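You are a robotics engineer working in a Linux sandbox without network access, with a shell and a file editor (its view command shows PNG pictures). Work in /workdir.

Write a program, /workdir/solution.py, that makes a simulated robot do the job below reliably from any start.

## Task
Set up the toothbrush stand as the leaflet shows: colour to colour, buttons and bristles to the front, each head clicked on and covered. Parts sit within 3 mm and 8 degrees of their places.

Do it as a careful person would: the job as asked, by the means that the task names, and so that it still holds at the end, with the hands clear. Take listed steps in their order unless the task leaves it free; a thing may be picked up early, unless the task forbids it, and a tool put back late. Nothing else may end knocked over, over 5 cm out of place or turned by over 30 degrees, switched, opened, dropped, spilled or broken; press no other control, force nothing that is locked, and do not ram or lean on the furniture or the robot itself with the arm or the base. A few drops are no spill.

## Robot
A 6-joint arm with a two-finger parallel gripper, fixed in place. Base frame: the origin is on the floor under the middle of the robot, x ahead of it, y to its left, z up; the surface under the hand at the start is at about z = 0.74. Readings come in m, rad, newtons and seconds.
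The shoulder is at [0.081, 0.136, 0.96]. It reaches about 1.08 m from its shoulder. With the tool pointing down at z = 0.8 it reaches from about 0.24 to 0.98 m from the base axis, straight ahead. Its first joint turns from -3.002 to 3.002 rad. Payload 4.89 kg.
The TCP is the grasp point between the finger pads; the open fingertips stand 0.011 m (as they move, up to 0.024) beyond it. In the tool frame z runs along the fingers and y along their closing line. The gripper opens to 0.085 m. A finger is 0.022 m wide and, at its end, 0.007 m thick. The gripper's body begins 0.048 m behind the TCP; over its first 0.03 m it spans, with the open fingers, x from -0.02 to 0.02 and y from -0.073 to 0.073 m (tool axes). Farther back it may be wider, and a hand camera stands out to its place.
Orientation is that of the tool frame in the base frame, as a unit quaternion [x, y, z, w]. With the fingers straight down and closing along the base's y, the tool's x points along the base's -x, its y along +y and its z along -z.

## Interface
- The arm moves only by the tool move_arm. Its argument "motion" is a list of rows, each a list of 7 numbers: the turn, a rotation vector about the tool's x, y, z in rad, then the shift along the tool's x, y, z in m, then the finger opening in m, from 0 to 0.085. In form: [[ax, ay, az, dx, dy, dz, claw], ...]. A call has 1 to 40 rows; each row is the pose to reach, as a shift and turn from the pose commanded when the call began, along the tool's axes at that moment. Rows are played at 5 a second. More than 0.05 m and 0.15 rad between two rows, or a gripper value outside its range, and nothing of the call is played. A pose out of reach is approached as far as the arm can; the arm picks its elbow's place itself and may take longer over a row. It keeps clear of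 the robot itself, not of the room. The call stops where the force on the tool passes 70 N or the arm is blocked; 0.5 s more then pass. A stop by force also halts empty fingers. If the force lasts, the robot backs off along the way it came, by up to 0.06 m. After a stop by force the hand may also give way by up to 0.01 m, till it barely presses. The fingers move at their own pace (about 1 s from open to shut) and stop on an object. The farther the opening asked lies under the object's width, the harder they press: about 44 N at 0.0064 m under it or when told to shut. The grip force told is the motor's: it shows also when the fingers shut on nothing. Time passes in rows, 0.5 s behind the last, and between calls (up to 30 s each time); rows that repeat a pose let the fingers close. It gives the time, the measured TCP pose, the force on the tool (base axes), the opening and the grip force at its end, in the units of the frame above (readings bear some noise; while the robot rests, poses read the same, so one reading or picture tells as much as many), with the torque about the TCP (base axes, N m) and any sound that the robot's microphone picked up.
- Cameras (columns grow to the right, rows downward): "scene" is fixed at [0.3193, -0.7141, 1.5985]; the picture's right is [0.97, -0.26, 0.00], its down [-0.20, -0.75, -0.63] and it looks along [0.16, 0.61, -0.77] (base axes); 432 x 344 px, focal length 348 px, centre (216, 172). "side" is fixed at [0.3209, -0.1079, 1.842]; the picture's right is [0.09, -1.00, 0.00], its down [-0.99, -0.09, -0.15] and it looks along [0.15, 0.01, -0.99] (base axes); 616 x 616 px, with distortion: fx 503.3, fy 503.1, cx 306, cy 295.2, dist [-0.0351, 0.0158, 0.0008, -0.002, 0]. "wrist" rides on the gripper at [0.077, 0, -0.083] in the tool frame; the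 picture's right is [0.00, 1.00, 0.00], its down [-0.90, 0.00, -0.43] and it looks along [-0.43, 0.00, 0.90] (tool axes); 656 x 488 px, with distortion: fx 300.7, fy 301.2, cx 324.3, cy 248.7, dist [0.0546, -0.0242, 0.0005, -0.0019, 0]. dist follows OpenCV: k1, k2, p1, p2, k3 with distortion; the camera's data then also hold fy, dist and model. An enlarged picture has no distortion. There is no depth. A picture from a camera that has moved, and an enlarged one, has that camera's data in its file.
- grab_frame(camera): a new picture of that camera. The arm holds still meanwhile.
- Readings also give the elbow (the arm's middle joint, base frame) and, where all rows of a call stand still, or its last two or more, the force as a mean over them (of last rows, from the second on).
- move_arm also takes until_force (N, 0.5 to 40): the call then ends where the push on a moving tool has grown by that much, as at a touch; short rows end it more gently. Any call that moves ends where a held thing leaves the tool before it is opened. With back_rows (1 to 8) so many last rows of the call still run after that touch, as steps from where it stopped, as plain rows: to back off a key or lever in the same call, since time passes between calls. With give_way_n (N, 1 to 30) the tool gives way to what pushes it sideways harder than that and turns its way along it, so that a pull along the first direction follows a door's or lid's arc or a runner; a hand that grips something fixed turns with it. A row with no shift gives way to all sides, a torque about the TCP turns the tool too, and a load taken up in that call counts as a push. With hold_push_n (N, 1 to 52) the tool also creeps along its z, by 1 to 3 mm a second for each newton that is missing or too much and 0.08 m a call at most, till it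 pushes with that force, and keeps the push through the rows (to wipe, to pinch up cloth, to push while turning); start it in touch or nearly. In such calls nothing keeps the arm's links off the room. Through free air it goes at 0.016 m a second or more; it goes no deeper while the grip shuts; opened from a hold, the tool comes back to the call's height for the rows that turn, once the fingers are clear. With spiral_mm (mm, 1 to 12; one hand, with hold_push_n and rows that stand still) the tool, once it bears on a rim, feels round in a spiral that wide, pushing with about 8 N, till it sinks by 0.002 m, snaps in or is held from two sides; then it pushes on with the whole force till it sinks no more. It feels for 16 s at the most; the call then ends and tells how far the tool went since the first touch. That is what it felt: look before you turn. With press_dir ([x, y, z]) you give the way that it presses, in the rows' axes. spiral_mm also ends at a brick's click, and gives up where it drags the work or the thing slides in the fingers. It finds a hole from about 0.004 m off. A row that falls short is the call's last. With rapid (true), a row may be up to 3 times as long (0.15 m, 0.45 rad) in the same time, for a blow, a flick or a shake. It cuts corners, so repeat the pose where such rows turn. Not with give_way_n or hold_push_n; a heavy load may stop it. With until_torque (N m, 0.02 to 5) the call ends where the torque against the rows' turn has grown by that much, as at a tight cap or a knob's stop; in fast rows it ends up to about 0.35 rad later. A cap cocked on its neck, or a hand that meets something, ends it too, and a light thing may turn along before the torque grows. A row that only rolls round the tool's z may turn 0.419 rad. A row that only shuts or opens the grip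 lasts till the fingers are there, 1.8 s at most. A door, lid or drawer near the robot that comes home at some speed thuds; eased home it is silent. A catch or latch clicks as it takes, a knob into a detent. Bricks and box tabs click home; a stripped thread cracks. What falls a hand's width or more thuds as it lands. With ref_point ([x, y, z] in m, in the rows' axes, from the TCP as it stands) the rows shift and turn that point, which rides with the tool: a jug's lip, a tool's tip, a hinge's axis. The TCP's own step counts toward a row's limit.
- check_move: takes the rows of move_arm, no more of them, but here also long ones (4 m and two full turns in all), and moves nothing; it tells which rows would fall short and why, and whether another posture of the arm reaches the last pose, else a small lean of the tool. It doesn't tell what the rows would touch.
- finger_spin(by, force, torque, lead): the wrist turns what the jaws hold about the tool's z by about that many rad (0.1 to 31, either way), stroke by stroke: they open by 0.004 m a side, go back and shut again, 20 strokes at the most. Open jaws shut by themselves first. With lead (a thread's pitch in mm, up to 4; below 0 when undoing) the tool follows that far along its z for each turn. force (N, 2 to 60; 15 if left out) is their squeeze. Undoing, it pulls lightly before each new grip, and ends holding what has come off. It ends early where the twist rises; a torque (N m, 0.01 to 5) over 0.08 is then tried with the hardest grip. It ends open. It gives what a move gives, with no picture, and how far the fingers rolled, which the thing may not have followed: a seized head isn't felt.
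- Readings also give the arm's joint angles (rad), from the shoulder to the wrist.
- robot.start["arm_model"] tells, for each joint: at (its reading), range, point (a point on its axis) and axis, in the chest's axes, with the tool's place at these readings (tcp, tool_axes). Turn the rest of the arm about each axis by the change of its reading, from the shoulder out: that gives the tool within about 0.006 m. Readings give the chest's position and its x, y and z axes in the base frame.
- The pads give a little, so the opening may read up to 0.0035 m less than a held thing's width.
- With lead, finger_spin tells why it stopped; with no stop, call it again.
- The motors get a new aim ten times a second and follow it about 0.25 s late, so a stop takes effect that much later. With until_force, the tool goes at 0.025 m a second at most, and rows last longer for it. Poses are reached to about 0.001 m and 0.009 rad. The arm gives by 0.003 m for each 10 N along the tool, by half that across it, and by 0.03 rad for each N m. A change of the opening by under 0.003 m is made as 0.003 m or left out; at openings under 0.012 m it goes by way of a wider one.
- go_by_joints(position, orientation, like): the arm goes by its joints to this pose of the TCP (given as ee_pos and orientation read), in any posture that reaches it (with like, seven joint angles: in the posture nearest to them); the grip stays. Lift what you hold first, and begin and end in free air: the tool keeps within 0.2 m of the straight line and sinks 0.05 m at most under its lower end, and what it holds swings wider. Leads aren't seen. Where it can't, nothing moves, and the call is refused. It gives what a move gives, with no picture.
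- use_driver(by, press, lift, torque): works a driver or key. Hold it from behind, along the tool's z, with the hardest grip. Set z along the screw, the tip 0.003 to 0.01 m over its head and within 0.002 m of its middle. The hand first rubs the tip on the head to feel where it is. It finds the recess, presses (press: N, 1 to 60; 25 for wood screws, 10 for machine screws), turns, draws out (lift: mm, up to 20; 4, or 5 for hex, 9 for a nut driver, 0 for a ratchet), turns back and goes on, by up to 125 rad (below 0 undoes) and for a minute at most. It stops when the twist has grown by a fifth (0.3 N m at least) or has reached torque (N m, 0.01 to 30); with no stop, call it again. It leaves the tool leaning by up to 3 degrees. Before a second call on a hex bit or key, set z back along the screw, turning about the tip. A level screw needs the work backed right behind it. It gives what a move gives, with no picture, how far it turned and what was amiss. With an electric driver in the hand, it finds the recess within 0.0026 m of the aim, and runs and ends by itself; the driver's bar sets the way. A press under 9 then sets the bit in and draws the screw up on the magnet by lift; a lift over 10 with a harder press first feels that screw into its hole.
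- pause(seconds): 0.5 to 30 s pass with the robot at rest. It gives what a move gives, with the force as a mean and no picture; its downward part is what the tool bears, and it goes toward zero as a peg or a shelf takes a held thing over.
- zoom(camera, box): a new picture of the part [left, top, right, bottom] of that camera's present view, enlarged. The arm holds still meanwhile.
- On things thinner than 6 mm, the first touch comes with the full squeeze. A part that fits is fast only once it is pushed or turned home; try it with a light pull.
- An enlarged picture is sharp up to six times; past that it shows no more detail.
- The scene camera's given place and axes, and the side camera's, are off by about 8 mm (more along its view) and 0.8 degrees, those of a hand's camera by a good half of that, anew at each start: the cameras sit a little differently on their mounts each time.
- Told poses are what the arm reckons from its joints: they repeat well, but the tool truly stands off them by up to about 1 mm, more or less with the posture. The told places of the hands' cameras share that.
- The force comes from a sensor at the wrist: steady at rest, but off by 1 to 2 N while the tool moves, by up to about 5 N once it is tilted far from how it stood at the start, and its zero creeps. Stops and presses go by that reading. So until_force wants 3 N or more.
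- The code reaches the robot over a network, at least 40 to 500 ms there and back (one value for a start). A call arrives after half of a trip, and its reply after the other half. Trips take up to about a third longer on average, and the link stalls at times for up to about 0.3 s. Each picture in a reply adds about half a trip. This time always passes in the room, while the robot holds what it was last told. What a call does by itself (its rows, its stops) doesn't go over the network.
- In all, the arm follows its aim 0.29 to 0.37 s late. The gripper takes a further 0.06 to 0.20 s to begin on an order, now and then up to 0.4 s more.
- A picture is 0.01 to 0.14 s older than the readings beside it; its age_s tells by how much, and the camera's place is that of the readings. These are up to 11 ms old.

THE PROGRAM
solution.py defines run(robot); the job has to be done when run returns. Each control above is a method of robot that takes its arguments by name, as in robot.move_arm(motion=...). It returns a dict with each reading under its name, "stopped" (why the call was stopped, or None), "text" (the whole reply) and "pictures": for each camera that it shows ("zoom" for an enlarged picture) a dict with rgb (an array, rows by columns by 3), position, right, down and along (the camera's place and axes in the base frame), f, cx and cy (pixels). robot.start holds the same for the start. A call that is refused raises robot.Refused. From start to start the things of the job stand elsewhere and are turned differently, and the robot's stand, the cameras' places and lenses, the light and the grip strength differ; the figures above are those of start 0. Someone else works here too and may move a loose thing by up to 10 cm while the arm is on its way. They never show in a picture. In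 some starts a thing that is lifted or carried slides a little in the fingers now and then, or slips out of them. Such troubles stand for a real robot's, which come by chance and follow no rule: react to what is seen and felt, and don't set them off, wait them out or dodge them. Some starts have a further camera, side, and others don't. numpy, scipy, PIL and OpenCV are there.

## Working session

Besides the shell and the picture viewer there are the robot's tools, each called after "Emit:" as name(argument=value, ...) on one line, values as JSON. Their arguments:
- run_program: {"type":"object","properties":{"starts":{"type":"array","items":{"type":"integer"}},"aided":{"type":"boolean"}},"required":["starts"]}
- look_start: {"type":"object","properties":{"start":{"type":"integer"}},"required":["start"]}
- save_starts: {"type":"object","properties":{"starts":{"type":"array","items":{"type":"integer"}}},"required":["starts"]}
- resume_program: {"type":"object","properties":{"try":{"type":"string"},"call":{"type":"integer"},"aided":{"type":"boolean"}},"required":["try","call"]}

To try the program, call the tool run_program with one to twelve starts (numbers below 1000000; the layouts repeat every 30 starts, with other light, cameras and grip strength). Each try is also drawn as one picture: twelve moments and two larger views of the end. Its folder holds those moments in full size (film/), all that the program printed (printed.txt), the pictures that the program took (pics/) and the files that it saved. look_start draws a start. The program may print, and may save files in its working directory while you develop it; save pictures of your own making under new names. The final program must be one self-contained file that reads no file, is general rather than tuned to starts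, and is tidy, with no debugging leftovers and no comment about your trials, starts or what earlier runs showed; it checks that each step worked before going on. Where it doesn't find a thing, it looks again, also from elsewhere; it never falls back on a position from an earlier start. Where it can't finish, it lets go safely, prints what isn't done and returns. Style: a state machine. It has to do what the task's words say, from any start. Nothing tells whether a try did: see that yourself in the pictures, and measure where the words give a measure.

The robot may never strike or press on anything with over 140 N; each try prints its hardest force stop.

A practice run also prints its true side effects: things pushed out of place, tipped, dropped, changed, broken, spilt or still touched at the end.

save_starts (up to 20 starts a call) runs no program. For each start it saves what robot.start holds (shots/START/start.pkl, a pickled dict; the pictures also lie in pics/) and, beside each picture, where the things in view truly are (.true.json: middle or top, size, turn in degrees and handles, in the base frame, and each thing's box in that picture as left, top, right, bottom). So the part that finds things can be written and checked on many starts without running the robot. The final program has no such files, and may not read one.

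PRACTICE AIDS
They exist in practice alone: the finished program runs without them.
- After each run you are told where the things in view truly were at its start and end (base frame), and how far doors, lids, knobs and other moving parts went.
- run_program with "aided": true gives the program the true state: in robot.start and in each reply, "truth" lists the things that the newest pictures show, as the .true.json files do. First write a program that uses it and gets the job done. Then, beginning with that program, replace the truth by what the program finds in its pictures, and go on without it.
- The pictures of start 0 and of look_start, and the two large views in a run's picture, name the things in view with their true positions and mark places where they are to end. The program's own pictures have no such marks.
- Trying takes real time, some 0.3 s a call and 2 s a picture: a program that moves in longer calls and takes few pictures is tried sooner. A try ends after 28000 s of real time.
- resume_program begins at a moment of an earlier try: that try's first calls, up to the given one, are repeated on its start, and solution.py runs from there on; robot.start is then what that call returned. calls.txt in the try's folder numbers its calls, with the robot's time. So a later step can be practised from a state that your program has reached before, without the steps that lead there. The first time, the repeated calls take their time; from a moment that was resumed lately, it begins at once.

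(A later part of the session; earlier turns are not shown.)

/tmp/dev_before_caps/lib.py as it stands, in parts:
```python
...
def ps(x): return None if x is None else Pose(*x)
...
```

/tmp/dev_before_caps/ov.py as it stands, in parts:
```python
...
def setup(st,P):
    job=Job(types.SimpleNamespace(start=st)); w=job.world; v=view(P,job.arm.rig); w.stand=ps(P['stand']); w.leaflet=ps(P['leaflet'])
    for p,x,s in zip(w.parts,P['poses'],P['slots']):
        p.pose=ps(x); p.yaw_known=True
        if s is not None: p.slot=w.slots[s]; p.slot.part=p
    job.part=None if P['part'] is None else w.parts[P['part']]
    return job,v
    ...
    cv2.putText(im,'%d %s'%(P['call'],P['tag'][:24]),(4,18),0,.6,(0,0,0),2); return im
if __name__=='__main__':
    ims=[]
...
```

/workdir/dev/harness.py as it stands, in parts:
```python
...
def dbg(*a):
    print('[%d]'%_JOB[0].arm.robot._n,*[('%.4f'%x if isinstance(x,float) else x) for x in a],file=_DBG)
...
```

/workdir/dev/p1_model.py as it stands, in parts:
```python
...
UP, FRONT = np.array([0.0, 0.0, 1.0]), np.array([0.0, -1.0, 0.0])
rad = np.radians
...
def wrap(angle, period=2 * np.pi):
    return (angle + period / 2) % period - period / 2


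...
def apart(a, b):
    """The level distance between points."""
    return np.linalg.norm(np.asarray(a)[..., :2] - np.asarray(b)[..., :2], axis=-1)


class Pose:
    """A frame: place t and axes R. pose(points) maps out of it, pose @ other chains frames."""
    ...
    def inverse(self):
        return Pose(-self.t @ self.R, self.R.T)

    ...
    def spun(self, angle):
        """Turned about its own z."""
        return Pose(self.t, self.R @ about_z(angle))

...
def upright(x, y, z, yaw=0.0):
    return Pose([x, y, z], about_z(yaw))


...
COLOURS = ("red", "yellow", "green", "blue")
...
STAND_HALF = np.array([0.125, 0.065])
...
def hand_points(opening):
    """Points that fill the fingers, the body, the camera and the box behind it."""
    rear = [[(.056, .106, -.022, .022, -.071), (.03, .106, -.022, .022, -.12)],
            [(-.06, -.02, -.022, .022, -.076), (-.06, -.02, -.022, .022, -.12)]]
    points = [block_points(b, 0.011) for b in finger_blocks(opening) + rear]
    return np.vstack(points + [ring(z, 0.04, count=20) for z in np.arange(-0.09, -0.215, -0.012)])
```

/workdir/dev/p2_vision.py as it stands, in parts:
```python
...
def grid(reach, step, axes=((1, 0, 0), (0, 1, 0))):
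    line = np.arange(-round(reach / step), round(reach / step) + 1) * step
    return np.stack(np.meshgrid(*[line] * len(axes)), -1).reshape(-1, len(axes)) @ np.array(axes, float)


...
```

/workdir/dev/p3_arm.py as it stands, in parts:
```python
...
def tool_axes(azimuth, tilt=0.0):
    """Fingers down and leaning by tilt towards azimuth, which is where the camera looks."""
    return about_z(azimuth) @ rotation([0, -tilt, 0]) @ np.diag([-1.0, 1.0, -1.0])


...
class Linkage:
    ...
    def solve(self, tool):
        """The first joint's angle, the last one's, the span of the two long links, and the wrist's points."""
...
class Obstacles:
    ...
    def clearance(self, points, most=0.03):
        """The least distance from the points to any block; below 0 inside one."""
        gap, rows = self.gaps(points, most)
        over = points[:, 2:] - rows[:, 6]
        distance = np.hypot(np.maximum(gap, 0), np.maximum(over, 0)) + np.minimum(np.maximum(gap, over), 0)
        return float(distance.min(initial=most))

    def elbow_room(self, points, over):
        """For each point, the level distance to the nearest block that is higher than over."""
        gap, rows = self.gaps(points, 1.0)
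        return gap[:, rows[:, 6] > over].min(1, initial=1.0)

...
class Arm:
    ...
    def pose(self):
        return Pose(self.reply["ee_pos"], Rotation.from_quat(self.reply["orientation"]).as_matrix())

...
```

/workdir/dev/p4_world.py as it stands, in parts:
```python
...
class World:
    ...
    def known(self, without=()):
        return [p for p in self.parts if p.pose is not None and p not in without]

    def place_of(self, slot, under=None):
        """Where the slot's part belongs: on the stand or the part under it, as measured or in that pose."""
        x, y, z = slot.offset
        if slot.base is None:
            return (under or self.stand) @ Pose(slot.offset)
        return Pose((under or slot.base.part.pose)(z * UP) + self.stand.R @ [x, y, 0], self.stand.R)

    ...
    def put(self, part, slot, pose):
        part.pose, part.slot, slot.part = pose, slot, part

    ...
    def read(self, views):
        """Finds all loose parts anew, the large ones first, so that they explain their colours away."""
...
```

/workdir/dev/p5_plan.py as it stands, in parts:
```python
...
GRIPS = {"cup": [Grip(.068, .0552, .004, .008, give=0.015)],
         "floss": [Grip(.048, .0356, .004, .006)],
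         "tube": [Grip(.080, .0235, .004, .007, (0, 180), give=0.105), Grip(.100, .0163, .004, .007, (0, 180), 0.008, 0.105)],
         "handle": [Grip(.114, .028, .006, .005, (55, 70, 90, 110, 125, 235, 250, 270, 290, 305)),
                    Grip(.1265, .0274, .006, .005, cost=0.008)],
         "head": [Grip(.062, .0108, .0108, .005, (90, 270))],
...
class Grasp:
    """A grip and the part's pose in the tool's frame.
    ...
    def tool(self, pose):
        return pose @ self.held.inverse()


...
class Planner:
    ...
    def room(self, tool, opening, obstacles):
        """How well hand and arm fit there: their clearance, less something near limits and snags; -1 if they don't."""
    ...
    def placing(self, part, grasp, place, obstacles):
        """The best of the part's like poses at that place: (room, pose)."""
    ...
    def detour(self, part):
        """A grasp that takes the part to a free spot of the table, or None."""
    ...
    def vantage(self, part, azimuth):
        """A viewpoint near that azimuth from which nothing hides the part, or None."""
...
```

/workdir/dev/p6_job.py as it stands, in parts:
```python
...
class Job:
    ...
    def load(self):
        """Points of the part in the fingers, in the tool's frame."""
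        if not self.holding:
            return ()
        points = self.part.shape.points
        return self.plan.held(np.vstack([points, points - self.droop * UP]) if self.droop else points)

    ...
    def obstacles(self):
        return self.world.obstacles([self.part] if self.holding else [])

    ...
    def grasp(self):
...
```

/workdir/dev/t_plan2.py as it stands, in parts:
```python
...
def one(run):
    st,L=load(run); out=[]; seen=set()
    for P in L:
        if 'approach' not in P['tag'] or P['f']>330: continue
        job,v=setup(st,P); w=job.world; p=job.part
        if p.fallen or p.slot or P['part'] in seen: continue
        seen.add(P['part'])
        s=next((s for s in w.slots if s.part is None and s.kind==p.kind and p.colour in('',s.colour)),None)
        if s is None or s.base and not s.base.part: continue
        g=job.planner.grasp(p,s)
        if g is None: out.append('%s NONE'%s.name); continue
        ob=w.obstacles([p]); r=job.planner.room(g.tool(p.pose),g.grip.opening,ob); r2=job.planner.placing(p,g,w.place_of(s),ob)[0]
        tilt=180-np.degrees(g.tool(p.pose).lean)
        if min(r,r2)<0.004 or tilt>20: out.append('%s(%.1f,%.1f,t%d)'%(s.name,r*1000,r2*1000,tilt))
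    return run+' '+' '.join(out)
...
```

Emit:
run_program(starts=[79,90,91,92,93,94,95,96], aided=true)

```text
start 79: the program ran to its end; ended at 714 s after 340 calls; force stops 0; side effects: none; picture: runs/029_start79/film.png
truly, at the start (base frame, m): toothbrush stand middle [0.631, -0.005, 0.754], turned -75.0 degrees; red toothbrush handle middle [0.646, 0.317, 0.818], turned -81.0 degrees; head cover middle [0.492, -0.13, 0.756], turned -98.0 degrees; yellow toothbrush handle middle [0.606, 0.212, 0.818], turned -108.0 degrees; head cover middle [0.448, -0.145, 0.756], turned -100.0 degrees; green toothbrush handle middle [0.457, 0.259, 0.818], turned -52.0 degrees; head cover middle [0.473, -0.235, 0.756], turned -65.0 degrees; blue toothbrush handle middle [0.546, 0.213, 0.818], turned -82.0 degrees; head cover middle [0.559, -0.247, 0.756], turned 142.0 degrees; rinse cup middle [0.771, 0.194, 0.779], turned 157.0 degrees; toothpaste tube middle [0.499, 0.023, 0.8], turned -78.0 degrees; floss pot middle [0.799, -0.164, 0.764], turned 54.0 degrees; rinse cup middle [0.75, -0.331, 0.779], turned -94.0 degrees; red brush head middle [0.645, -0.296, 0.786], turned -93.0 degrees; yellow brush head middle [0.65, -0.209, 0.786], turned -93.0 degrees; green brush head middle [0.642, -0.34, 0.786], turned -93.0 degrees
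truly, at the end (base frame, m): toothbrush stand middle [0.631, -0.005, 0.754], turned -75.0 degrees; red toothbrush handle middle [0.573, 0.067, 0.826], turned -76.0 degrees; head cover middle [0.575, 0.067, 0.942], turned 52.0 degrees; yellow toothbrush handle middle [0.588, 0.013, 0.826], turned -75.0 degrees; head cover middle [0.589, 0.013, 0.941], turned -40.0 degrees; green toothbrush handle middle [0.603, -0.042, 0.826], turned -75.0 degrees; head cover middle [0.619, -0.096, 0.941], turned -5.0 degrees; blue toothbrush handle middle [0.617, -0.096, 0.826], turned -76.0 degrees; head cover middle [0.605, -0.042, 0.941], turned -128.0 degrees; rinse cup middle [0.637, 0.088, 0.787], turned 157.0 degrees; toothpaste tube middle [0.653, 0.027, 0.808], turned -73.0 degrees; floss pot middle [0.667, -0.021, 0.772], turned 25.0 degrees; rinse cup middle [0.683, -0.082, 0.787], turned -78.0 degrees; red brush head middle [0.573, 0.067, 0.919], turned -74.0 degrees; yellow brush head middle [0.588, 0.013, 0.919], turned -74.0 degrees; green brush head middle [0.603, -0.042, 0.919], turned -74.0 degrees
The stand is set up.
pictures 111 real 793 s

start 90: the program ran to its end; ended at 669 s after 349 calls; force stops 0; side effects: none; picture: runs/029_start90/film.png
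truly, at the start (base frame, m): toothbrush stand middle [0.543, -0.132, 0.754], turned -102.0 degrees; red toothbrush handle middle [0.398, 0.15, 0.818], turned -45.0 degrees; head cover middle [0.389, -0.216, 0.756], turned -54.0 degrees; yellow toothbrush handle middle [0.404, -0.028, 0.818], turned -137.0 degrees; head cover middle [0.512, -0.392, 0.756], turned -89.0 degrees; green toothbrush handle middle [0.496, 0.261, 0.818], turned -67.0 degrees; head cover middle [0.44, -0.311, 0.756], turned -91.0 degrees; blue toothbrush handle middle [0.493, 0.052, 0.818], turned -107.0 degrees; head cover middle [0.347, -0.439, 0.756], turned -84.0 degrees; rinse cup middle [0.396, 0.28, 0.779], turned -42.0 degrees; toothpaste tube middle [0.631, 0.109, 0.8], turned -4.0 degrees; floss pot middle [0.404, -0.135, 0.764], turned -158.0 degrees; rinse cup middle [0.51, -0.476, 0.779], turned 94.0 degrees; red brush head middle [0.702, -0.354, 0.786], turned -79.0 degrees; yellow brush head middle [0.685, -0.268, 0.786], turned -79.0 degrees; green brush head middle [0.71, -0.398, 0.786], turned -79.0 degrees
truly, at the end (base frame, m): toothbrush stand middle [0.543, -0.132, 0.754], turned -102.0 degrees; red toothbrush handle middle [0.525, -0.043, 0.826], turned -100.0 degrees; head cover middle [0.526, -0.044, 0.941], turned -9.0 degrees; yellow toothbrush handle middle [0.513, -0.097, 0.826], turned -101.0 degrees; head cover middle [0.503, -0.152, 0.941], turned 34.0 degrees; green toothbrush handle middle [0.502, -0.152, 0.826], turned -103.0 degrees; head cover middle [0.515, -0.097, 0.941], turned 2.0 degrees; blue toothbrush handle middle [0.49, -0.207, 0.826], turned -102.0 degrees; head cover middle [0.492, -0.207, 0.941], turned -21.0 degrees; rinse cup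 middle [0.555, -0.224, 0.787], turned -98.0 degrees; toothpaste tube middle [0.578, -0.113, 0.808], turned -101.0 degrees; floss pot middle [0.568, -0.162, 0.772], turned 161.0 degrees; rinse cup middle [0.591, -0.052, 0.787], turned 127.0 degrees; red brush head middle [0.525, -0.043, 0.919], turned -101.0 degrees; yellow brush head middle [0.513, -0.097, 0.919], turned -102.0 degrees; green brush head middle [0.502, -0.152, 0.919], turned -103.0 degrees
The stand is set up.
pictures 114 real 783 s

start 91: the program ran to its end; ended at 742 s after 358 calls; force stops 0; side effects: none; picture: runs/029_start91/film.png
truly, at the start (base frame, m): toothbrush stand middle [0.677, -0.154, 0.754], turned -89.0 degrees; red toothbrush handle middle [0.696, 0.137, 0.818], turned -88.0 degrees; head cover middle [0.526, -0.282, 0.756], turned -62.0 degrees; yellow toothbrush handle middle [0.526, -0.026, 0.818], turned -73.0 degrees; head cover middle [0.593, -0.358, 0.756], turned 117.0 degrees; green toothbrush handle middle [0.591, 0.193, 0.818], turned -81.0 degrees; head cover middle [0.629, -0.507, 0.756], turned -59.0 degrees; blue toothbrush handle middle [0.647, 0.101, 0.818], turned -107.0 degrees; head cover middle [0.504, -0.488, 0.756], turned -52.0 degrees; rinse cup middle [0.698, 0.229, 0.779], turned -129.0 degrees; toothpaste tube middle [0.807, 0.01, 0.8], turned -92.0 degrees; floss pot middle [0.622, -0.428, 0.764], turned -78.0 degrees; rinse cup middle [0.546, -0.144, 0.779], turned -43.0 degrees; red brush head middle [0.747, -0.472, 0.786], turned -58.0 degrees; yellow brush head middle [0.7, -0.398, 0.786], turned -58.0 degrees; green brush head middle [0.771, -0.509, 0.786], turned -58.0 degrees
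truly, at the end (base frame, m): toothbrush stand middle [0.677, -0.154, 0.754], turned -89.0 degrees; red toothbrush handle middle [0.639, -0.07, 0.826], turned -90.0 degrees; head cover middle [0.641, -0.071, 0.941], turned -16.0 degrees; yellow toothbrush handle middle [0.639, -0.127, 0.826], turned -89.0 degrees; head cover middle [0.641, -0.127, 0.941], turned 162.0 degrees; green toothbrush handle middle [0.641, -0.182, 0.826], turned -89.0 degrees; head cover middle [0.642, -0.182, 0.941], turned -132.0 degrees; blue toothbrush handle middle [0.641, -0.239, 0.826], turned -91.0 degrees; head cover middle [0.642, -0.239, 0.941], turned -171.0 degrees; rinse cup middle [0.708, -0.241, 0.787], turned 157.0 degrees; toothpaste tube middle [0.707, -0.128, 0.808], turned -89.0 degrees; floss pot middle [0.707, -0.179, 0.772], turned -107.0 degrees; rinse cup middle [0.706, -0.065, 0.787], turned -26.0 degrees; red brush head middle [0.639, -0.07, 0.919], turned -88.0 degrees; yellow brush head middle [0.639, -0.127, 0.919], turned -88.0 degrees; green brush head middle [0.641, -0.182, 0.919], turned -88.0 degrees
The stand is set up.
pictures 118 real 854 s

start 92: the program ran to its end; ended at 677 s after 354 calls; force stops 0; side effects: none; picture: runs/029_start92/film.png
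truly, at the start (base frame, m): toothbrush stand middle [0.601, -0.035, 0.754], turned 147.0 degrees; red toothbrush handle middle [0.582, 0.206, 0.818], turned -88.0 degrees; head cover middle [0.46, -0.236, 0.756], turned -87.0 degrees; yellow toothbrush handle middle [0.667, 0.131, 0.818], turned -127.0 degrees; head cover middle [0.405, -0.223, 0.756], turned -26.0 degrees; green toothbrush handle middle [0.638, 0.311, 0.818], turned -29.0 degrees; head cover middle [0.47, -0.325, 0.756], turned 92.0 degrees; blue toothbrush handle middle [0.439, 0.17, 0.818], turned -106.0 degrees; head cover middle [0.478, -0.414, 0.756], turned -60.0 degrees; rinse cup middle [0.817, 0.197, 0.779], turned -145.0 degrees; toothpaste tube middle [0.56, 0.28, 0.8], turned 26.0 degrees; floss pot middle [0.749, -0.225, 0.764], turned -25.0 degrees; rinse cup middle [0.638, -0.42, 0.779], turned 168.0 degrees; red brush head middle [0.626, -0.285, 0.786], turned -79.0 degrees; yellow brush head middle [0.609, -0.199, 0.786], turned -79.0 degrees; green brush head middle [0.635, -0.328, 0.786], turned -79.0 degrees
truly, at the end (base frame, m): toothbrush stand middle [0.601, -0.035, 0.754], turned 147.0 degrees; red toothbrush handle middle [0.692, -0.05, 0.826], turned 146.0 degrees; head cover middle [0.692, -0.052, 0.941], turned 0.0 degrees; yellow toothbrush handle middle [0.645, -0.019, 0.826], turned 146.0 degrees; head cover middle [0.645, -0.021, 0.941], turned 106.0 degrees; green toothbrush handle middle [0.598, 0.011, 0.826], turned 148.0 degrees; head cover middle [0.598, 0.009, 0.942], turned 44.0 degrees; blue toothbrush handle middle [0.551, 0.042, 0.826], turned 143.0 degrees; head cover middle [0.551, 0.04, 0.941], turned -108.0 degrees; rinse cup middle [0.658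, -0.109, 0.787], turned -164.0 degrees; toothpaste tube middle [0.606, -0.074, 0.808], turned -33.0 degrees; floss pot middle [0.564, -0.047, 0.772], turned -43.0 degrees; rinse cup middle [0.511, -0.012, 0.787], turned -166.0 degrees; red brush head middle [0.692, -0.05, 0.919], turned 148.0 degrees; yellow brush head middle [0.645, -0.019, 0.919], turned 148.0 degrees; green brush head middle [0.598, 0.011, 0.92], turned 149.0 degrees
The stand is set up.
pictures 111 real 788 s

start 93: the program ran to its end; ended at 666 s after 343 calls; force stops 0; side effects: none; picture: runs/029_start93/film.png
truly, at the start (base frame, m): toothbrush stand middle [0.587, -0.121, 0.754], turned -85.0 degrees; red toothbrush handle middle [0.433, 0.028, 0.818], turned -80.0 degrees; head cover middle [0.403, -0.269, 0.756], turned 174.0 degrees; yellow toothbrush handle middle [0.635, 0.128, 0.818], turned -88.0 degrees; head cover middle [0.53, -0.374, 0.756], turned -74.0 degrees; green toothbrush handle middle [0.586, 0.095, 0.818], turned -29.0 degrees; head cover middle [0.566, -0.435, 0.756], turned -102.0 degrees; blue toothbrush handle middle [0.424, 0.116, 0.818], turned -78.0 degrees; head cover middle [0.475, -0.356, 0.756], turned -142.0 degrees; rinse cup middle [0.762, 0.262, 0.779], turned -115.0 degrees; toothpaste tube middle [0.476, 0.212, 0.8], turned -108.0 degrees; floss pot middle [0.387, -0.39, 0.764], turned 133.0 degrees; rinse cup middle [0.533, -0.514, 0.779], turned 51.0 degrees; red brush head middle [0.626, -0.43, 0.786], turned -96.0 degrees; yellow brush head middle [0.636, -0.343, 0.786], turned -96.0 degrees; green brush head middle [0.622, -0.474, 0.786], turned -96.0 degrees
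truly, at the end (base frame, m): toothbrush stand middle [0.587, -0.121, 0.754], turned -85.0 degrees; red toothbrush handle middle [0.544, -0.041, 0.826], turned -84.0 degrees; head cover middle [0.545, -0.041, 0.942], turned -60.0 degrees; yellow toothbrush handle middle [0.549, -0.097, 0.826], turned -86.0 degrees; head cover middle [0.55, -0.097, 0.941], turned -24.0 degrees; green toothbrush handle middle [0.554, -0.152, 0.826], turned -84.0 degrees; head cover middle [0.56, -0.208, 0.941], turned -52.0 degrees; blue toothbrush handle middle [0.558, -0.208, 0.826], turned -85.0 degrees; head cover middle [0.555, -0.153, 0.941], turned -77.0 degrees; rinse cup middle [0.625, -0.206, 0.787], turned -170.0 degrees; toothpaste tube middle [0.615, -0.094, 0.808], turned -85.0 degrees; floss pot middle [0.62, -0.144, 0.772], turned 122.0 degrees; rinse cup middle [0.609, -0.031, 0.787], turned 100.0 degrees; red brush head middle [0.544, -0.041, 0.919], turned -85.0 degrees; yellow brush head middle [0.549, -0.097, 0.919], turned -84.0 degrees; green brush head middle [0.554, -0.152, 0.919], turned -83.0 degrees
The stand is set up.
pictures 112 real 794 s

start 94: the program ran to its end; ended at 711 s after 346 calls; force stops 0; side effects: none; picture: runs/029_start94/film.png
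truly, at the start (base frame, m): toothbrush stand middle [0.697, -0.12, 0.754], turned -86.0 degrees; red toothbrush handle middle [0.591, 0.153, 0.818], turned -68.0 degrees; head cover middle [0.645, -0.3, 0.756], turned 97.0 degrees; yellow toothbrush handle middle [0.746, 0.105, 0.818], turned -146.0 degrees; head cover middle [0.511, -0.329, 0.756], turned -90.0 degrees; green toothbrush handle middle [0.704, 0.171, 0.818], turned -36.0 degrees; head cover middle [0.634, -0.357, 0.756], turned -98.0 degrees; blue toothbrush handle middle [0.622, 0.062, 0.818], turned -101.0 degrees; head cover middle [0.597, -0.499, 0.756], turned -104.0 degrees; rinse cup middle [0.542, -0.151, 0.779], turned -129.0 degrees; toothpaste tube middle [0.708, 0.328, 0.8], turned 133.0 degrees; floss pot middle [0.81, -0.258, 0.764], turned 20.0 degrees; rinse cup middle [0.813, -0.427, 0.779], turned -138.0 degrees; red brush head middle [0.738, -0.426, 0.786], turned -89.0 degrees; yellow brush head middle [0.736, -0.338, 0.786], turned -89.0 degrees; green brush head middle [0.739, -0.47, 0.786], turned -89.0 degrees
truly, at the end (base frame, m): toothbrush stand middle [0.697, -0.12, 0.754], turned -86.0 degrees; red toothbrush handle middle [0.654, -0.039, 0.826], turned -85.0 degrees; head cover middle [0.656, -0.039, 0.942], turned -120.0 degrees; yellow toothbrush handle middle [0.658, -0.095, 0.826], turned -87.0 degrees; head cover middle [0.663, -0.151, 0.942], turned -41.0 degrees; green toothbrush handle middle [0.661, -0.151, 0.826], turned -85.0 degrees; head cover middle [0.66, -0.095, 0.941], turned -64.0 degrees; blue toothbrush handle middle [0.665, -0.207, 0.826], turned -86.0 degrees; head cover middle [0.666, -0.206, 0.941], turned -27.0 degrees; rinse cup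 middle [0.721, -0.031, 0.787], turned -111.0 degrees; toothpaste tube middle [0.726, -0.093, 0.808], turned 94.0 degrees; floss pot middle [0.728, -0.144, 0.772], turned -21.0 degrees; rinse cup middle [0.732, -0.206, 0.787], turned -120.0 degrees; red brush head middle [0.654, -0.039, 0.92], turned -84.0 degrees; yellow brush head middle [0.658, -0.095, 0.919], turned -85.0 degrees; green brush head middle [0.661, -0.151, 0.919], turned -85.0 degrees
The stand is set up.
pictures 112 real 826 s

start 95: the program ran to its end; ended at 618 s after 341 calls; force stops 0; side effects: none; picture: runs/029_start95/film.png
truly, at the start (base frame, m): toothbrush stand middle [0.599, -0.029, 0.754], turned -90.0 degrees; red toothbrush handle middle [0.632, 0.217, 0.818], turned -67.0 degrees; head cover middle [0.467, -0.22, 0.756], turned -100.0 degrees; yellow toothbrush handle middle [0.662, 0.154, 0.818], turned -117.0 degrees; head cover middle [0.523, -0.261, 0.756], turned -35.0 degrees; green toothbrush handle middle [0.636, 0.291, 0.818], turned -50.0 degrees; head cover middle [0.525, -0.341, 0.756], turned -76.0 degrees; blue toothbrush handle middle [0.48, 0.103, 0.818], turned -72.0 degrees; head cover middle [0.461, -0.334, 0.756], turned -112.0 degrees; rinse cup middle [0.591, 0.378, 0.779], turned 135.0 degrees; toothpaste tube middle [0.721, -0.04, 0.8], turned 114.0 degrees; floss pot middle [0.572, -0.419, 0.764], turned 69.0 degrees; rinse cup middle [0.42, -0.064, 0.779], turned 49.0 degrees; red brush head middle [0.649, -0.291, 0.786], turned -116.0 degrees; yellow brush head middle [0.688, -0.212, 0.786], turned -116.0 degrees; green brush head middle [0.63, -0.331, 0.786], turned -116.0 degrees
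truly, at the end (base frame, m): toothbrush stand middle [0.599, -0.03, 0.754], turned -90.0 degrees; red toothbrush handle middle [0.562, 0.054, 0.826], turned -89.0 degrees; head cover middle [0.564, 0.054, 0.942], turned -159.0 degrees; yellow toothbrush handle middle [0.562, -0.002, 0.826], turned -92.0 degrees; head cover middle [0.564, -0.002, 0.941], turned 5.0 degrees; green toothbrush handle middle [0.563, -0.058, 0.826], turned -88.0 degrees; head cover middle [0.564, -0.059, 0.941], turned -31.0 degrees; blue toothbrush handle middle [0.563, -0.114, 0.826], turned -95.0 degrees; head cover middle [0.565, -0.114, 0.942], turned -96.0 degrees; rinse cup middle [0.63, -0.117, 0.787], turned 75.0 degrees; toothpaste tube middle [0.63, -0.004, 0.808], turned 91.0 degrees; floss pot middle [0.63, -0.054, 0.772], turned 145.0 degrees; rinse cup middle [0.628, 0.059, 0.787], turned 64.0 degrees; red brush head middle [0.562, 0.054, 0.919], turned -89.0 degrees; yellow brush head middle [0.562, -0.002, 0.919], turned -89.0 degrees; green brush head middle [0.563, -0.058, 0.919], turned -90.0 degrees
The stand is set up.
pictures 112 real 746 s

start 96: the program ran to its end; ended at 632 s after 344 calls; force stops 0; side effects: none; picture: runs/029_start96/film.png
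truly, at the start (base frame, m): toothbrush stand middle [0.559, 0.011, 0.754], turned -100.0 degrees; red toothbrush handle middle [0.398, 0.165, 0.818], turned -72.0 degrees; head cover middle [0.518, -0.23, 0.756], turned -82.0 degrees; yellow toothbrush handle middle [0.524, 0.213, 0.818], turned -134.0 degrees; head cover middle [0.582, -0.272, 0.756], turned -116.0 degrees; green toothbrush handle middle [0.596, 0.323, 0.818], turned -64.0 degrees; head cover middle [0.416, -0.263, 0.756], turned -99.0 degrees; blue toothbrush handle middle [0.432, 0.103, 0.818], turned -101.0 degrees; head cover middle [0.437, -0.41, 0.756], turned -127.0 degrees; rinse cup middle [0.809, 0.242, 0.779], turned 115.0 degrees; toothpaste tube middle [0.689, 0.178, 0.8], turned 93.0 degrees; floss pot middle [0.52, -0.367, 0.764], turned 96.0 degrees; rinse cup middle [0.615, -0.376, 0.779], turned 6.0 degrees; red brush head middle [0.717, -0.184, 0.786], turned -102.0 degrees; yellow brush head middle [0.735, -0.098, 0.786], turned -102.0 degrees; green brush head middle [0.708, -0.227, 0.786], turned -102.0 degrees
truly, at the end (base frame, m): toothbrush stand middle [0.559, 0.01, 0.754], turned -100.0 degrees; red toothbrush handle middle [0.538, 0.1, 0.826], turned -100.0 degrees; head cover middle [0.539, 0.099, 0.942], turned -167.0 degrees; yellow toothbrush handle middle [0.528, 0.045, 0.826], turned -100.0 degrees; head cover middle [0.529, 0.044, 0.941], turned -7.0 degrees; green toothbrush handle middle [0.517, -0.01, 0.826], turned -100.0 degrees; head cover middle [0.518, -0.011, 0.941], turned -125.0 degrees; blue toothbrush handle middle [0.508, -0.065, 0.826], turned -102.0 degrees; head cover middle [0.509, -0.065, 0.942], turned -78.0 degrees; rinse cup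 middle [0.604, 0.092, 0.787], turned 90.0 degrees; toothpaste tube middle [0.592, 0.03, 0.808], turned -101.0 degrees; floss pot middle [0.584, -0.02, 0.772], turned 55.0 degrees; rinse cup middle [0.572, -0.082, 0.787], turned 25.0 degrees; red brush head middle [0.538, 0.1, 0.919], turned -101.0 degrees; yellow brush head middle [0.528, 0.045, 0.919], turned -100.0 degrees; green brush head middle [0.517, -0.01, 0.919], turned -101.0 degrees
The stand is set up.
pictures 112 real 764 s
```

```bash
cd /workdir; cd dev && cat > t_yaw.py <<'E'
from ov import *
import re
rows=[]
for run in sys.argv[1:]:
    st,L=load(run); txt=open(f'/workdir/runs/{run}/dbg.txt').read()
    for ci,c in enumerate(COLOURS):
        seq=[]
        for P in L:
            T=P.get('truth') or []
            h=[t for t in T if t['name']==c+' toothbrush handle' and 'yaw' in t]
            if not h or P['stand'] is None: continue
            h=h[0]; sy=np.degrees(ps(P['stand']).yaw); tag=P['tag']
            if P['part']==ci and 'inspect' in tag: seq.append(('insp',h['yaw'],None))
            if P['part']==ci and 'approach' in tag and P['f']>330: seq.append(('est',wrap(np.degrees(ps(P['poses'][ci]).yaw)-h['yaw'],360)))
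            if P['part']==ci and 'aim' in tag: seq.append(('aim',wrap(h['yaw']-sy,360)))
            if P['part']==ci and 'verify' in tag: seq.append(('ver',wrap(h['yaw']-sy,360)))
            if P['slots'][ci] is not None: last=wrap(h['yaw']-sy,360)
        d={k[0]:k[1] for k in seq}
        m=re.findall(r'VERIFY %s handle off \S+ lean \S+ angle (\S+)'%c,txt)
        rows.append((run,c,d.get('est',np.nan),d.get('aim',np.nan),d.get('ver',np.nan),last,float(m[-1]) if m else np.nan,len(m)))
A=np.array([r[2:] for r in rows],float)
print('cols est_err aim ver end measured n'); print('mean',np.nanmean(A,0),'sd',np.nanstd(A,0))
for c in COLOURS: print(c,np.nanstd(A[[r[1]==c for r in rows]],0))
for r in rows:
    if np.nanmax(abs(np.array(r[2:6])))>2.8 or r[7]>1: print(r[0],r[1],np.round(r[2:],1))
E
python3 t_yaw.py $(cd ../runs; ls -d 025* 026* 028* 029*); grep -n "def button_yaw" -A42 p2_vision.py
```

```text
cols est_err aim ver end measured n
mean [ 0.004 -0.03     nan -0.112  0.819  1.016] sd [0.913 1.181   nan 1.323 0.915 0.124]
red [0.775 0.791   nan 0.856 0.428 0.   ]
yellow [0.53  0.947   nan 1.165 0.952 0.   ]
green [0.694 1.213   nan 1.429 0.82  0.174]
blue [1.036 1.201   nan 1.298 1.174 0.174]
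025_start49 green [-1.   3.9  nan  5.   3.7  1. ]
026_start62 blue [ 2.9 -2.5  nan -2.5  3.4  1. ]
026_start63 yellow [ 0.9 -3.9  nan -5.   4.8  1. ]
026_start63 green [-0.9  0.   nan  0.   0.3  2. ]
026_start63 blue [ 0.7 -0.9  nan -1.   0.9  2. ]
028_start78 green [-1.3 -3.1  nan -4.1  3.4  1. ]
029_start92 blue [ 4.3 -3.6  nan -3.6  4.1  1. ]
029_start95 blue [-0.6 -4.3  nan -5.3  4.9  1. ]
568:def button_yaw(part, view, mask):
569-    """A handle's yaw, and how clearly it shows: its plate is paler than the body under and over it."""
570-    plate, seen = pallor(part, view, mask, 0.0146, np.linspace(0.056, 0.080, 8))
571-    body, also = pallor(part, view, mask, 0.0143, np.r_[0.036:0.047:0.002, 0.108:0.113:0.002])
572-    seen = np.minimum(seen, also)
573-    between = np.arccos(np.clip(AROUND @ AROUND.T, -1, 1))
574-    on, off = ramp(-between, -rad(24), rad(8)), ramp(-abs(between - rad(37)), -rad(10), rad(4))
575-    full = max((on @ ((plate - body) * seen) / (on @ seen + 4)).max(), 0.4)
576-    plate = ramp((plate - body) / full, 0.55, 0.5) * seen
577-    return front_yaw(part, on @ plate / (on @ seen + 10) - off @ plate / (off @ seen + 1), 0.1)
578-
579-
580-def tuft_yaw(part, view, mask):
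581-    """A head's yaw, and how clearly it shows: its coloured tuft stands between white bristles."""
582-    pale, seen = pallor(part, view, mask, 0.0066, np.linspace(0.056, 0.066, 11))
583-    pale = uniform_filter1d(pale, 13, mode="wrap")
584-    score = 2 * (np.minimum(np.roll(pale, 30), np.roll(pale, -30)) - pale) * seen
585-    return front_yaw(part, score, max(score.max() / 2, 0.01))
586-
587-
588-def collar_colour(part, view, mask):
589-    """The colour of a head's collar, judged against its white neck, which is lit in the same way."""
590-    shape, uv = part.shape, view.project(part.pose(part.shape.skin))
591-    weight = view.lookup(uv, mask) * facing(shape, part.pose, view) ** 2 + 1e-9
592-    tints = np.array(chroma(view.colours(uv)))
593-    collar, neck = (np.average(tints, 1, weight * group) for group in (shape.labels != WHITE, shape.labels == WHITE))
594-    hue = np.degrees(heading(collar - neck))
595-    return min(COLLAR_HUES, key=lambda colour: abs(wrap(hue - COLLAR_HUES[colour], 360)))
596-
597-
598-def white_point(stand, views):
599-    """The white point, from the stand's top where it isn't overexposed, or None."""
600-    points = stand(np.array([[x, y, STAND_TOP] for x in np.linspace(-0.115, 0.115, 30) for y in (-0.008, -0.004, 0)]))
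601-    colours = np.vstack([v.colours(v.project(points))[v.lookup(v.project(points))[:, -1] > 0] for v in views])
602-    colours = colours[(colours.max(1) < 245) & (colours.max(1) > 90)]
603-    return np.median(chroma(colours), 1) - STAND_CHROMA if len(colours) > 60 else None
604-
605-
606-def wood_white_point(views):
607-    """A first white point, from the colour of the table."""
608-    points = grid(0.15, 0.01) * [1, 2.5, 1] + [0.65, -0.1, TABLE_Z]
609-    colours = np.vstack([v.colours(v.project(points))[v.lookup(v.project(points))[:, -1] > 0] for v in views])
610-    return np.median(chroma(colours), 1) - WOOD_CHROMA/workdir/dev/t_yaw.py:22: RuntimeWarning: Mean of empty slice
  print('cols est_err aim ver end measured n'); print('mean',np.nanmean(A,0),'sd',np.nanstd(A,0))
numpy/lib/_nanfunctions_impl.py:2015: RuntimeWarning: Degrees of freedom <= 0 for slice.
  var = nanvar(a, axis=axis, dtype=dtype, out=out, ddof=ddof,
```

```bash
cd /workdir/dev && cat truth.py | head -30; cat x_drop.py; ls ../shots/3; python3 - <<'E'
import json,glob
f=sorted(glob.glob('/workdir/shots/3/**/*.true.json',recursive=True)); print(f); T=json.load(open(f[0])); print(str(T)[:600])
E
```

```text
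import json,glob,pickle,numpy as np
def truth(s):
    T={}
    for f in glob.glob(f'/workdir/shots/{s}/pics/*.true.json'):
        for t in json.load(open(f))['things']:
            T[(t['name'],tuple(t['centre']))]=t
    return [T[k] for k in sorted(T)]
# practice only: a short job in which each part is let go once, leaning, a little over a free spot
_KEEP=globals().get('_KEEP') or ['left cup','right cup','floss','tube','red handle','red head','cover on the red head']
_MODE=globals().get('_MODE','tip')
_dropped={'left cup'}; _carry=Job.carry; _choose=Job.choose
def _c(self):
    for s in self.world.slots:
        if s.name not in _KEEP: s.tries=99
    return _choose(self)
Job.choose=_c
def _k(self):
    if self.slot.name in _dropped: return _carry(self)
    _dropped.add(self.slot.name); arm=self.arm
    rng=np.random.default_rng(int(arm.robot.start['pictures']['wrist']['rgb'].sum())+len(_dropped))
    if _MODE=='tip':
        place=self.planner.spare_place(self.part,self.plan,self.carried); tool=self.plan.tool(place)
        for _ in range(40):
            tool=Pose(tool.t,tool_axes(rng.uniform(-3.1,3.1),rad(-55)))
            if arm.links.reaches(tool) and arm.links.ceiling(tool)>1.0: break
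        tool=tool.at_height(self.planner.floor(tool,arm.asked,self.obstacles,self.load,0.015,False))
        self.hover(tool); arm.move(tool); arm.set_opening(self.plan.grip.opening+.01); arm.rise(.06)
    else:
        _,place=self.planner.placing(self.part,self.plan,self.world.place_of(self.slot),self.obstacles)
        goal=self.planner.above(self.plan.tool(place),arm.asked,self.obstacles,self.load)
        path=self.planner.route(arm.aim,goal,arm.asked,self.obstacles,self.load)
        k=int(rng.uniform(0.05,0.6)*len(path))+1
        arm.move(*path[:k]); arm.asked=self.plan.grip.opening; arm.move(*path[k:k+3])
    dbg('!! DROPPED',self.part.name)
    raise Trouble('practice drop')
Job.carry=_k
pics
start.pkl
['/workdir/shots/3/pics/000_scene.true.json', '/workdir/shots/3/pics/000_side.true.json', '/workdir/shots/3/pics/000_wrist.true.json']
{'time_s': 0.0, 'things': [{'name': 'toothbrush stand', 'centre': [0.587, -0.121, 0.754], 'size': [0.25, 0.13, 0.028], 'yaw': -85.0, 'tilt': 0, 'foot_top_z': [0.74, 0.768], 'box': [206, 115, 307, 209]}, {'name': 'red toothbrush handle', 'centre': [0.433, 0.028, 0.818], 'size': [0.028, 0.028, 0.157], 'yaw': -80.0, 'tilt': 0, 'foot_top_z': [0.74, 0.897], 'box': [266, 196, 285, 245]}, {'name': 'head cover', 'centre': [0.403, -0.269, 0.756], 'size': [0.025, 0.025, 0.033], 'yaw': 174.0, 'tilt': 0, 'foot_top_z': [0.74, 0.773], 'box': [349, 154, 363, 170]}, {'name': 'yellow toothbrush handle', 'centr
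```

```bash
cd /workdir/dev && cat > t_syn.py <<'E'
"""synthetic layouts: real part clusters, re-jittered, with the stand turned anyhow; is every step plannable?"""
from ov import *
import multiprocessing as mp, os
RUNS=sorted(os.path.basename(r) for r in glob.glob('/workdir/runs/02[5689]_*'))
def one(seed):
    rng=np.random.default_rng(seed); run=RUNS[seed%len(RUNS)]; st,L=load(run)
    P=next(P for P in L if 'approach' in P['tag']); job,v=setup(st,P); w=job.world; pl=job.planner
    if any(p.pose is None for p in w.parts): return '%s skip'%run
    w.rim=(0.25,-0.75,0.6); w.bare=(grid(.3,.02)+[.6,-.1,0])[:,:2]; old=w.stand
    for _ in range(2000):
        s=upright(*(old.t+[*rng.normal(0,.015,2),0]),rng.uniform(-np.pi,np.pi))
        if all(np.any(abs(s.inverse()(p.pose.t)[:2])>STAND_HALF+p.shape.radius+.02) for p in w.parts): w.stand=s; break
    for p in w.parts:
        if p.kind=='head': p.pose=p.pose.spun(rad(-90)+rng.normal(0,.3)-p.pose.yaw); continue
        for _ in range(200):
            q=upright(*(p.pose.t+[*rng.normal(0,.03,2),0]),rng.uniform(-np.pi,np.pi) if p.kind!='handle' else rad(-90)+rng.normal(0,.5))
            if np.any(abs(w.stand.inverse()(q.t)[:2])>STAND_HALF+p.shape.radius+.02) and w.obstacles([p]).elbow_room(q.t[None],w.table)[0]>p.shape.radius+.025 and apart(q.t,[0,0])<.98: p.pose=q; break
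    out=[]
    for s in w.slots:
        p=min([p for p in w.parts if p.slot is None and p.kind==s.kind and p.colour in('',s.colour)],key=lambda p:apart(p.middle,w.stand.t))
        if p.period and pl.vantage(p,p.pose.yaw+np.pi/2) is None: out.append('%s noview'%s.name)
        g=pl.grasp(p,s)
        if g is None: out.append('%s NONE(%s) at %s'%(s.name,'detour' if pl.detour(p) else 'STUCK',p.pose.t[:2].round(2)))
        else:
            ob=w.obstacles([p]); r=pl.room(g.tool(p.pose),g.grip.opening,ob); r2=pl.placing(p,g,w.place_of(s),ob)[0]; tilt=180-np.degrees(g.tool(p.pose).lean)
            if min(r,r2)<0.003 or tilt>20: out.append('%s(%.1f,%.1f,t%d)'%(s.name,r*1000,r2*1000,tilt))
        w.put(p,s,w.place_of(s))
        if s.kind=='handle' and pl.vantage(p,w.stand.yaw+np.pi/2) is None: out.append('%s noverify'%s.name)
    return '%d %s stand %s %.0f: '%(seed,run,w.stand.t[:2].round(2),np.degrees(w.stand.yaw))+' '.join(out)
if __name__=='__main__':
    with mp.Pool(2) as p:
        for o in p.imap(one,range(int(sys.argv[1]),int(sys.argv[2]))):
            if not o.endswith(': '): print(o,flush=True)
E
time python3 t_syn.py 0 64 2>&1 | cut -c1-300
```

```text
22 028_start77 stand [0.53 0.03] -148: red head NONE(STUCK) at [ 0.59 -0.28]
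31 029_start96 stand [0.55 0.01] 62: red head NONE(detour) at [ 0.72 -0.18] yellow head NONE(detour) at [ 0.73 -0.1 ]
54 028_start77 stand [0.54 0.04] -151: red head NONE(STUCK) at [ 0.59 -0.28]
real	4m54.434s
user	9m28.832s
sys	0m1.587s
```

```bash
cd /workdir/dev && python3 - <<'E'
s=open('t_syn.py').read()
s=s.replace("        if g is None: out.append(","""        if g is None and len(sys.argv)>3:
            ob=w.obstacles([p]); print(s.name,'yaw',np.degrees(p.pose.yaw),[(q.name,(q.pose.t-p.pose.t)[:2].round(3)) for q in w.known([p]) if apart(q.pose.t,p.pose.t)<.09])
            for tilt in (0,15,-15,30,-30):
              for turn in (90,270):
                grip=GRIPS[p.kind][0]; hand=Pose(grip.height*UP,tool_axes(rad(turn),rad(tilt))); gr=Grasp(grip,hand.inverse(),None)
                a,b=gr.tool(p.pose),gr.tool(w.place_of(s))
                print('  ',tilt,turn,[(round(pl.room(t,grip.opening,ob),4),round(pl.links.solve(t)[1],2),round(ob.clearance(t(hand_points(grip.opening))),4)) for t in(a,b)])
        if g is None: out.append(""")
s=s.replace("range(int(sys.argv[1]),int(sys.argv[2]))","range(int(sys.argv[1]),int(sys.argv[2])) if len(sys.argv)<4 else map(int,sys.argv[1:])")
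open('t_syn.py','w').write(s)
E
python3 t_syn.py 22 31 54 2>&1 | sed 's/np.float64//g' | cut -c1-300
```

```text
22 028_start77 stand [0.53 0.03] -148: red head NONE(STUCK) at [ 0.59 -0.28]
31 029_start96 stand [0.55 0.01] 62: red head NONE(detour) at [ 0.72 -0.18] yellow head NONE(detour) at [ 0.73 -0.1 ]
54 028_start77 stand [0.54 0.04] -151: red head NONE(STUCK) at [ 0.59 -0.28]
red head yaw -126.2223524723102 [('cover', array([-0.044,  0.043])), ('yellow head', array([0.011, 0.089])), ('green head', array([-0.006, -0.042])), ('blue head', array([0.005, 0.045]))]
   0 90 [(-1.0, (-0.08), -0.003), ((0.0119), (0.95), 0.0173)]
   0 270 [(-1.0, (3.06), -0.003), ((0.0118), (-2.19), 0.0173)]
   15 90 [(-1.0, (-0.09), -0.0033), ((0.0119), (1.04), 0.0155)]
   15 270 [(-1.0, (3.07), -0.0058), ((0.0118), (-2.3), 0.0155)]
   -15 90 [(-1.0, (-0.07), -0.0058), ((0.0119), (0.84), 0.0155)]
   -15 270 [(-1.0, (3.06), -0.0033), ((0.0118), (-2.1), 0.0155)]
   30 90 [(-1.0, (-0.09), -0.005), ((0.0119), (1.11), 0.015)]
   30 270 [(-1.0, (3.08), -0.0066), ((0.0118), (-2.43), 0.015)]
   -30 90 [(-1.0, (-0.06), -0.0066), ((0.0119), (0.71), 0.015)]
   -30 270 [(-1.0, (3.05), -0.005), ((0.0118), (-2.03), 0.015)]
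red head yaw -110.17174918245917 [('yellow head', array([0.017, 0.086])), ('green head', array([-0.009, -0.043])), ('blue head', array([0.009, 0.043]))]
   0 90 [((0.0042), (-0.12), 0.0042), (-1.0, (-3.09), 0.0173)]
   0 270 [(-1.0, (3.02), 0.0042), ((0.012), (0.05), 0.0173)]
   15 90 [((0.0017), (-0.13), 0.0017), (-1.0, (-3.1), 0.0155)]
   15 270 [(-1.0, (3.04), 0.0017), ((0.012), (0.06), 0.0155)]
   -15 90 [((0.0017), (-0.11), 0.0017), (-1.0, (-3.08), 0.0155)]
   -15 270 [(-1.0, (3.01), 0.0017), ((0.012), (0.04), 0.0155)]
   30 90 [(-1.0, (-0.13), -0.0009), (-1.0, (-3.11), 0.015)]
   30 270 [(-1.0, (3.05), -0.0003), ((0.012), (0.06), 0.015)]
   -30 90 [(-1.0, (-0.09), -0.0003), (-1.0, (-3.08), 0.015)]
   -30 270 [(-1.0, (3.01), -0.0009), ((0.012), (0.04), 0.015)]
yellow head yaw -111.64720323509329 [('blue head', array([-0.008, -0.043]))]
   0 90 [((0.0042), (0.03), 0.0042), (-1.0, (-2.97), 0.0078)]
   0 270 [(-1.0, (-3.11), 0.0042), ((0.0078), (0.17), 0.0078)]
   15 90 [((0.0056), (0.04), 0.0056), (-1.0, (-3.0), 0.008)]
   15 270 [(-1.0, (-3.11), 0.0017), ((0.0079), (0.18), 0.008)]
   -15 90 [((0.0017), (0.03), 0.0017), (-1.0, (-2.96), 0.008)]
   -15 270 [(-1.0, (-3.1), 0.0056), ((0.0079), (0.14), 0.008)]
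   30 90 [(-1.0, (0.04), 0.0061), (-1.0, (-3.03), 0.0085)]
   30 270 [(-1.0, (-3.12), -0.0015), ((0.0085), (0.19), 0.0085)]
   -30 90 [(-1.0, (0.03), -0.0015), (-1.0, (-2.95), 0.0085)]
   -30 270 [(-1.0, (-3.1), 0.0061), ((0.0085), (0.12), 0.0085)]
red head yaw -90.11127980416774 [('yellow head', array([0.011, 0.089])), ('green head', array([-0.006, -0.042])), ('blue head', array([0.005, 0.045]))]
   0 90 [(-1.0, (-0.71), -0.0058), ((0.0119), (1.03), 0.0173)]
   0 270 [(-1.0, (2.43), -0.0058), ((0.0118), (-2.11), 0.0173)]
   15 90 [(-1.0, (-0.77), -0.0054), ((0.0119), (1.13), 0.0155)]
   15 270 [(-1.0, (2.51), -0.0044), ((0.0118), (-2.22), 0.0155)]
   -15 90 [(-1.0, (-0.63), -0.0044), ((0.0119), (0.92), 0.0155)]
   -15 270 [(-1.0, (2.37), -0.0054), ((0.0118), (-2.02), 0.0155)]
   30 90 [(-1.0, (-0.8), -0.0068), ((0.0119), (1.2), 0.015)]
   30 270 [(-1.0, (2.61), -0.0037), ((0.0118), (-2.36), 0.015)]
   -30 90 [(-1.0, (-0.53), -0.0037), ((0.0119), (0.78), 0.015)]
   -30 270 [(-1.0, (2.34), -0.0068), ((0.0118), (-1.94), 0.015)]
```

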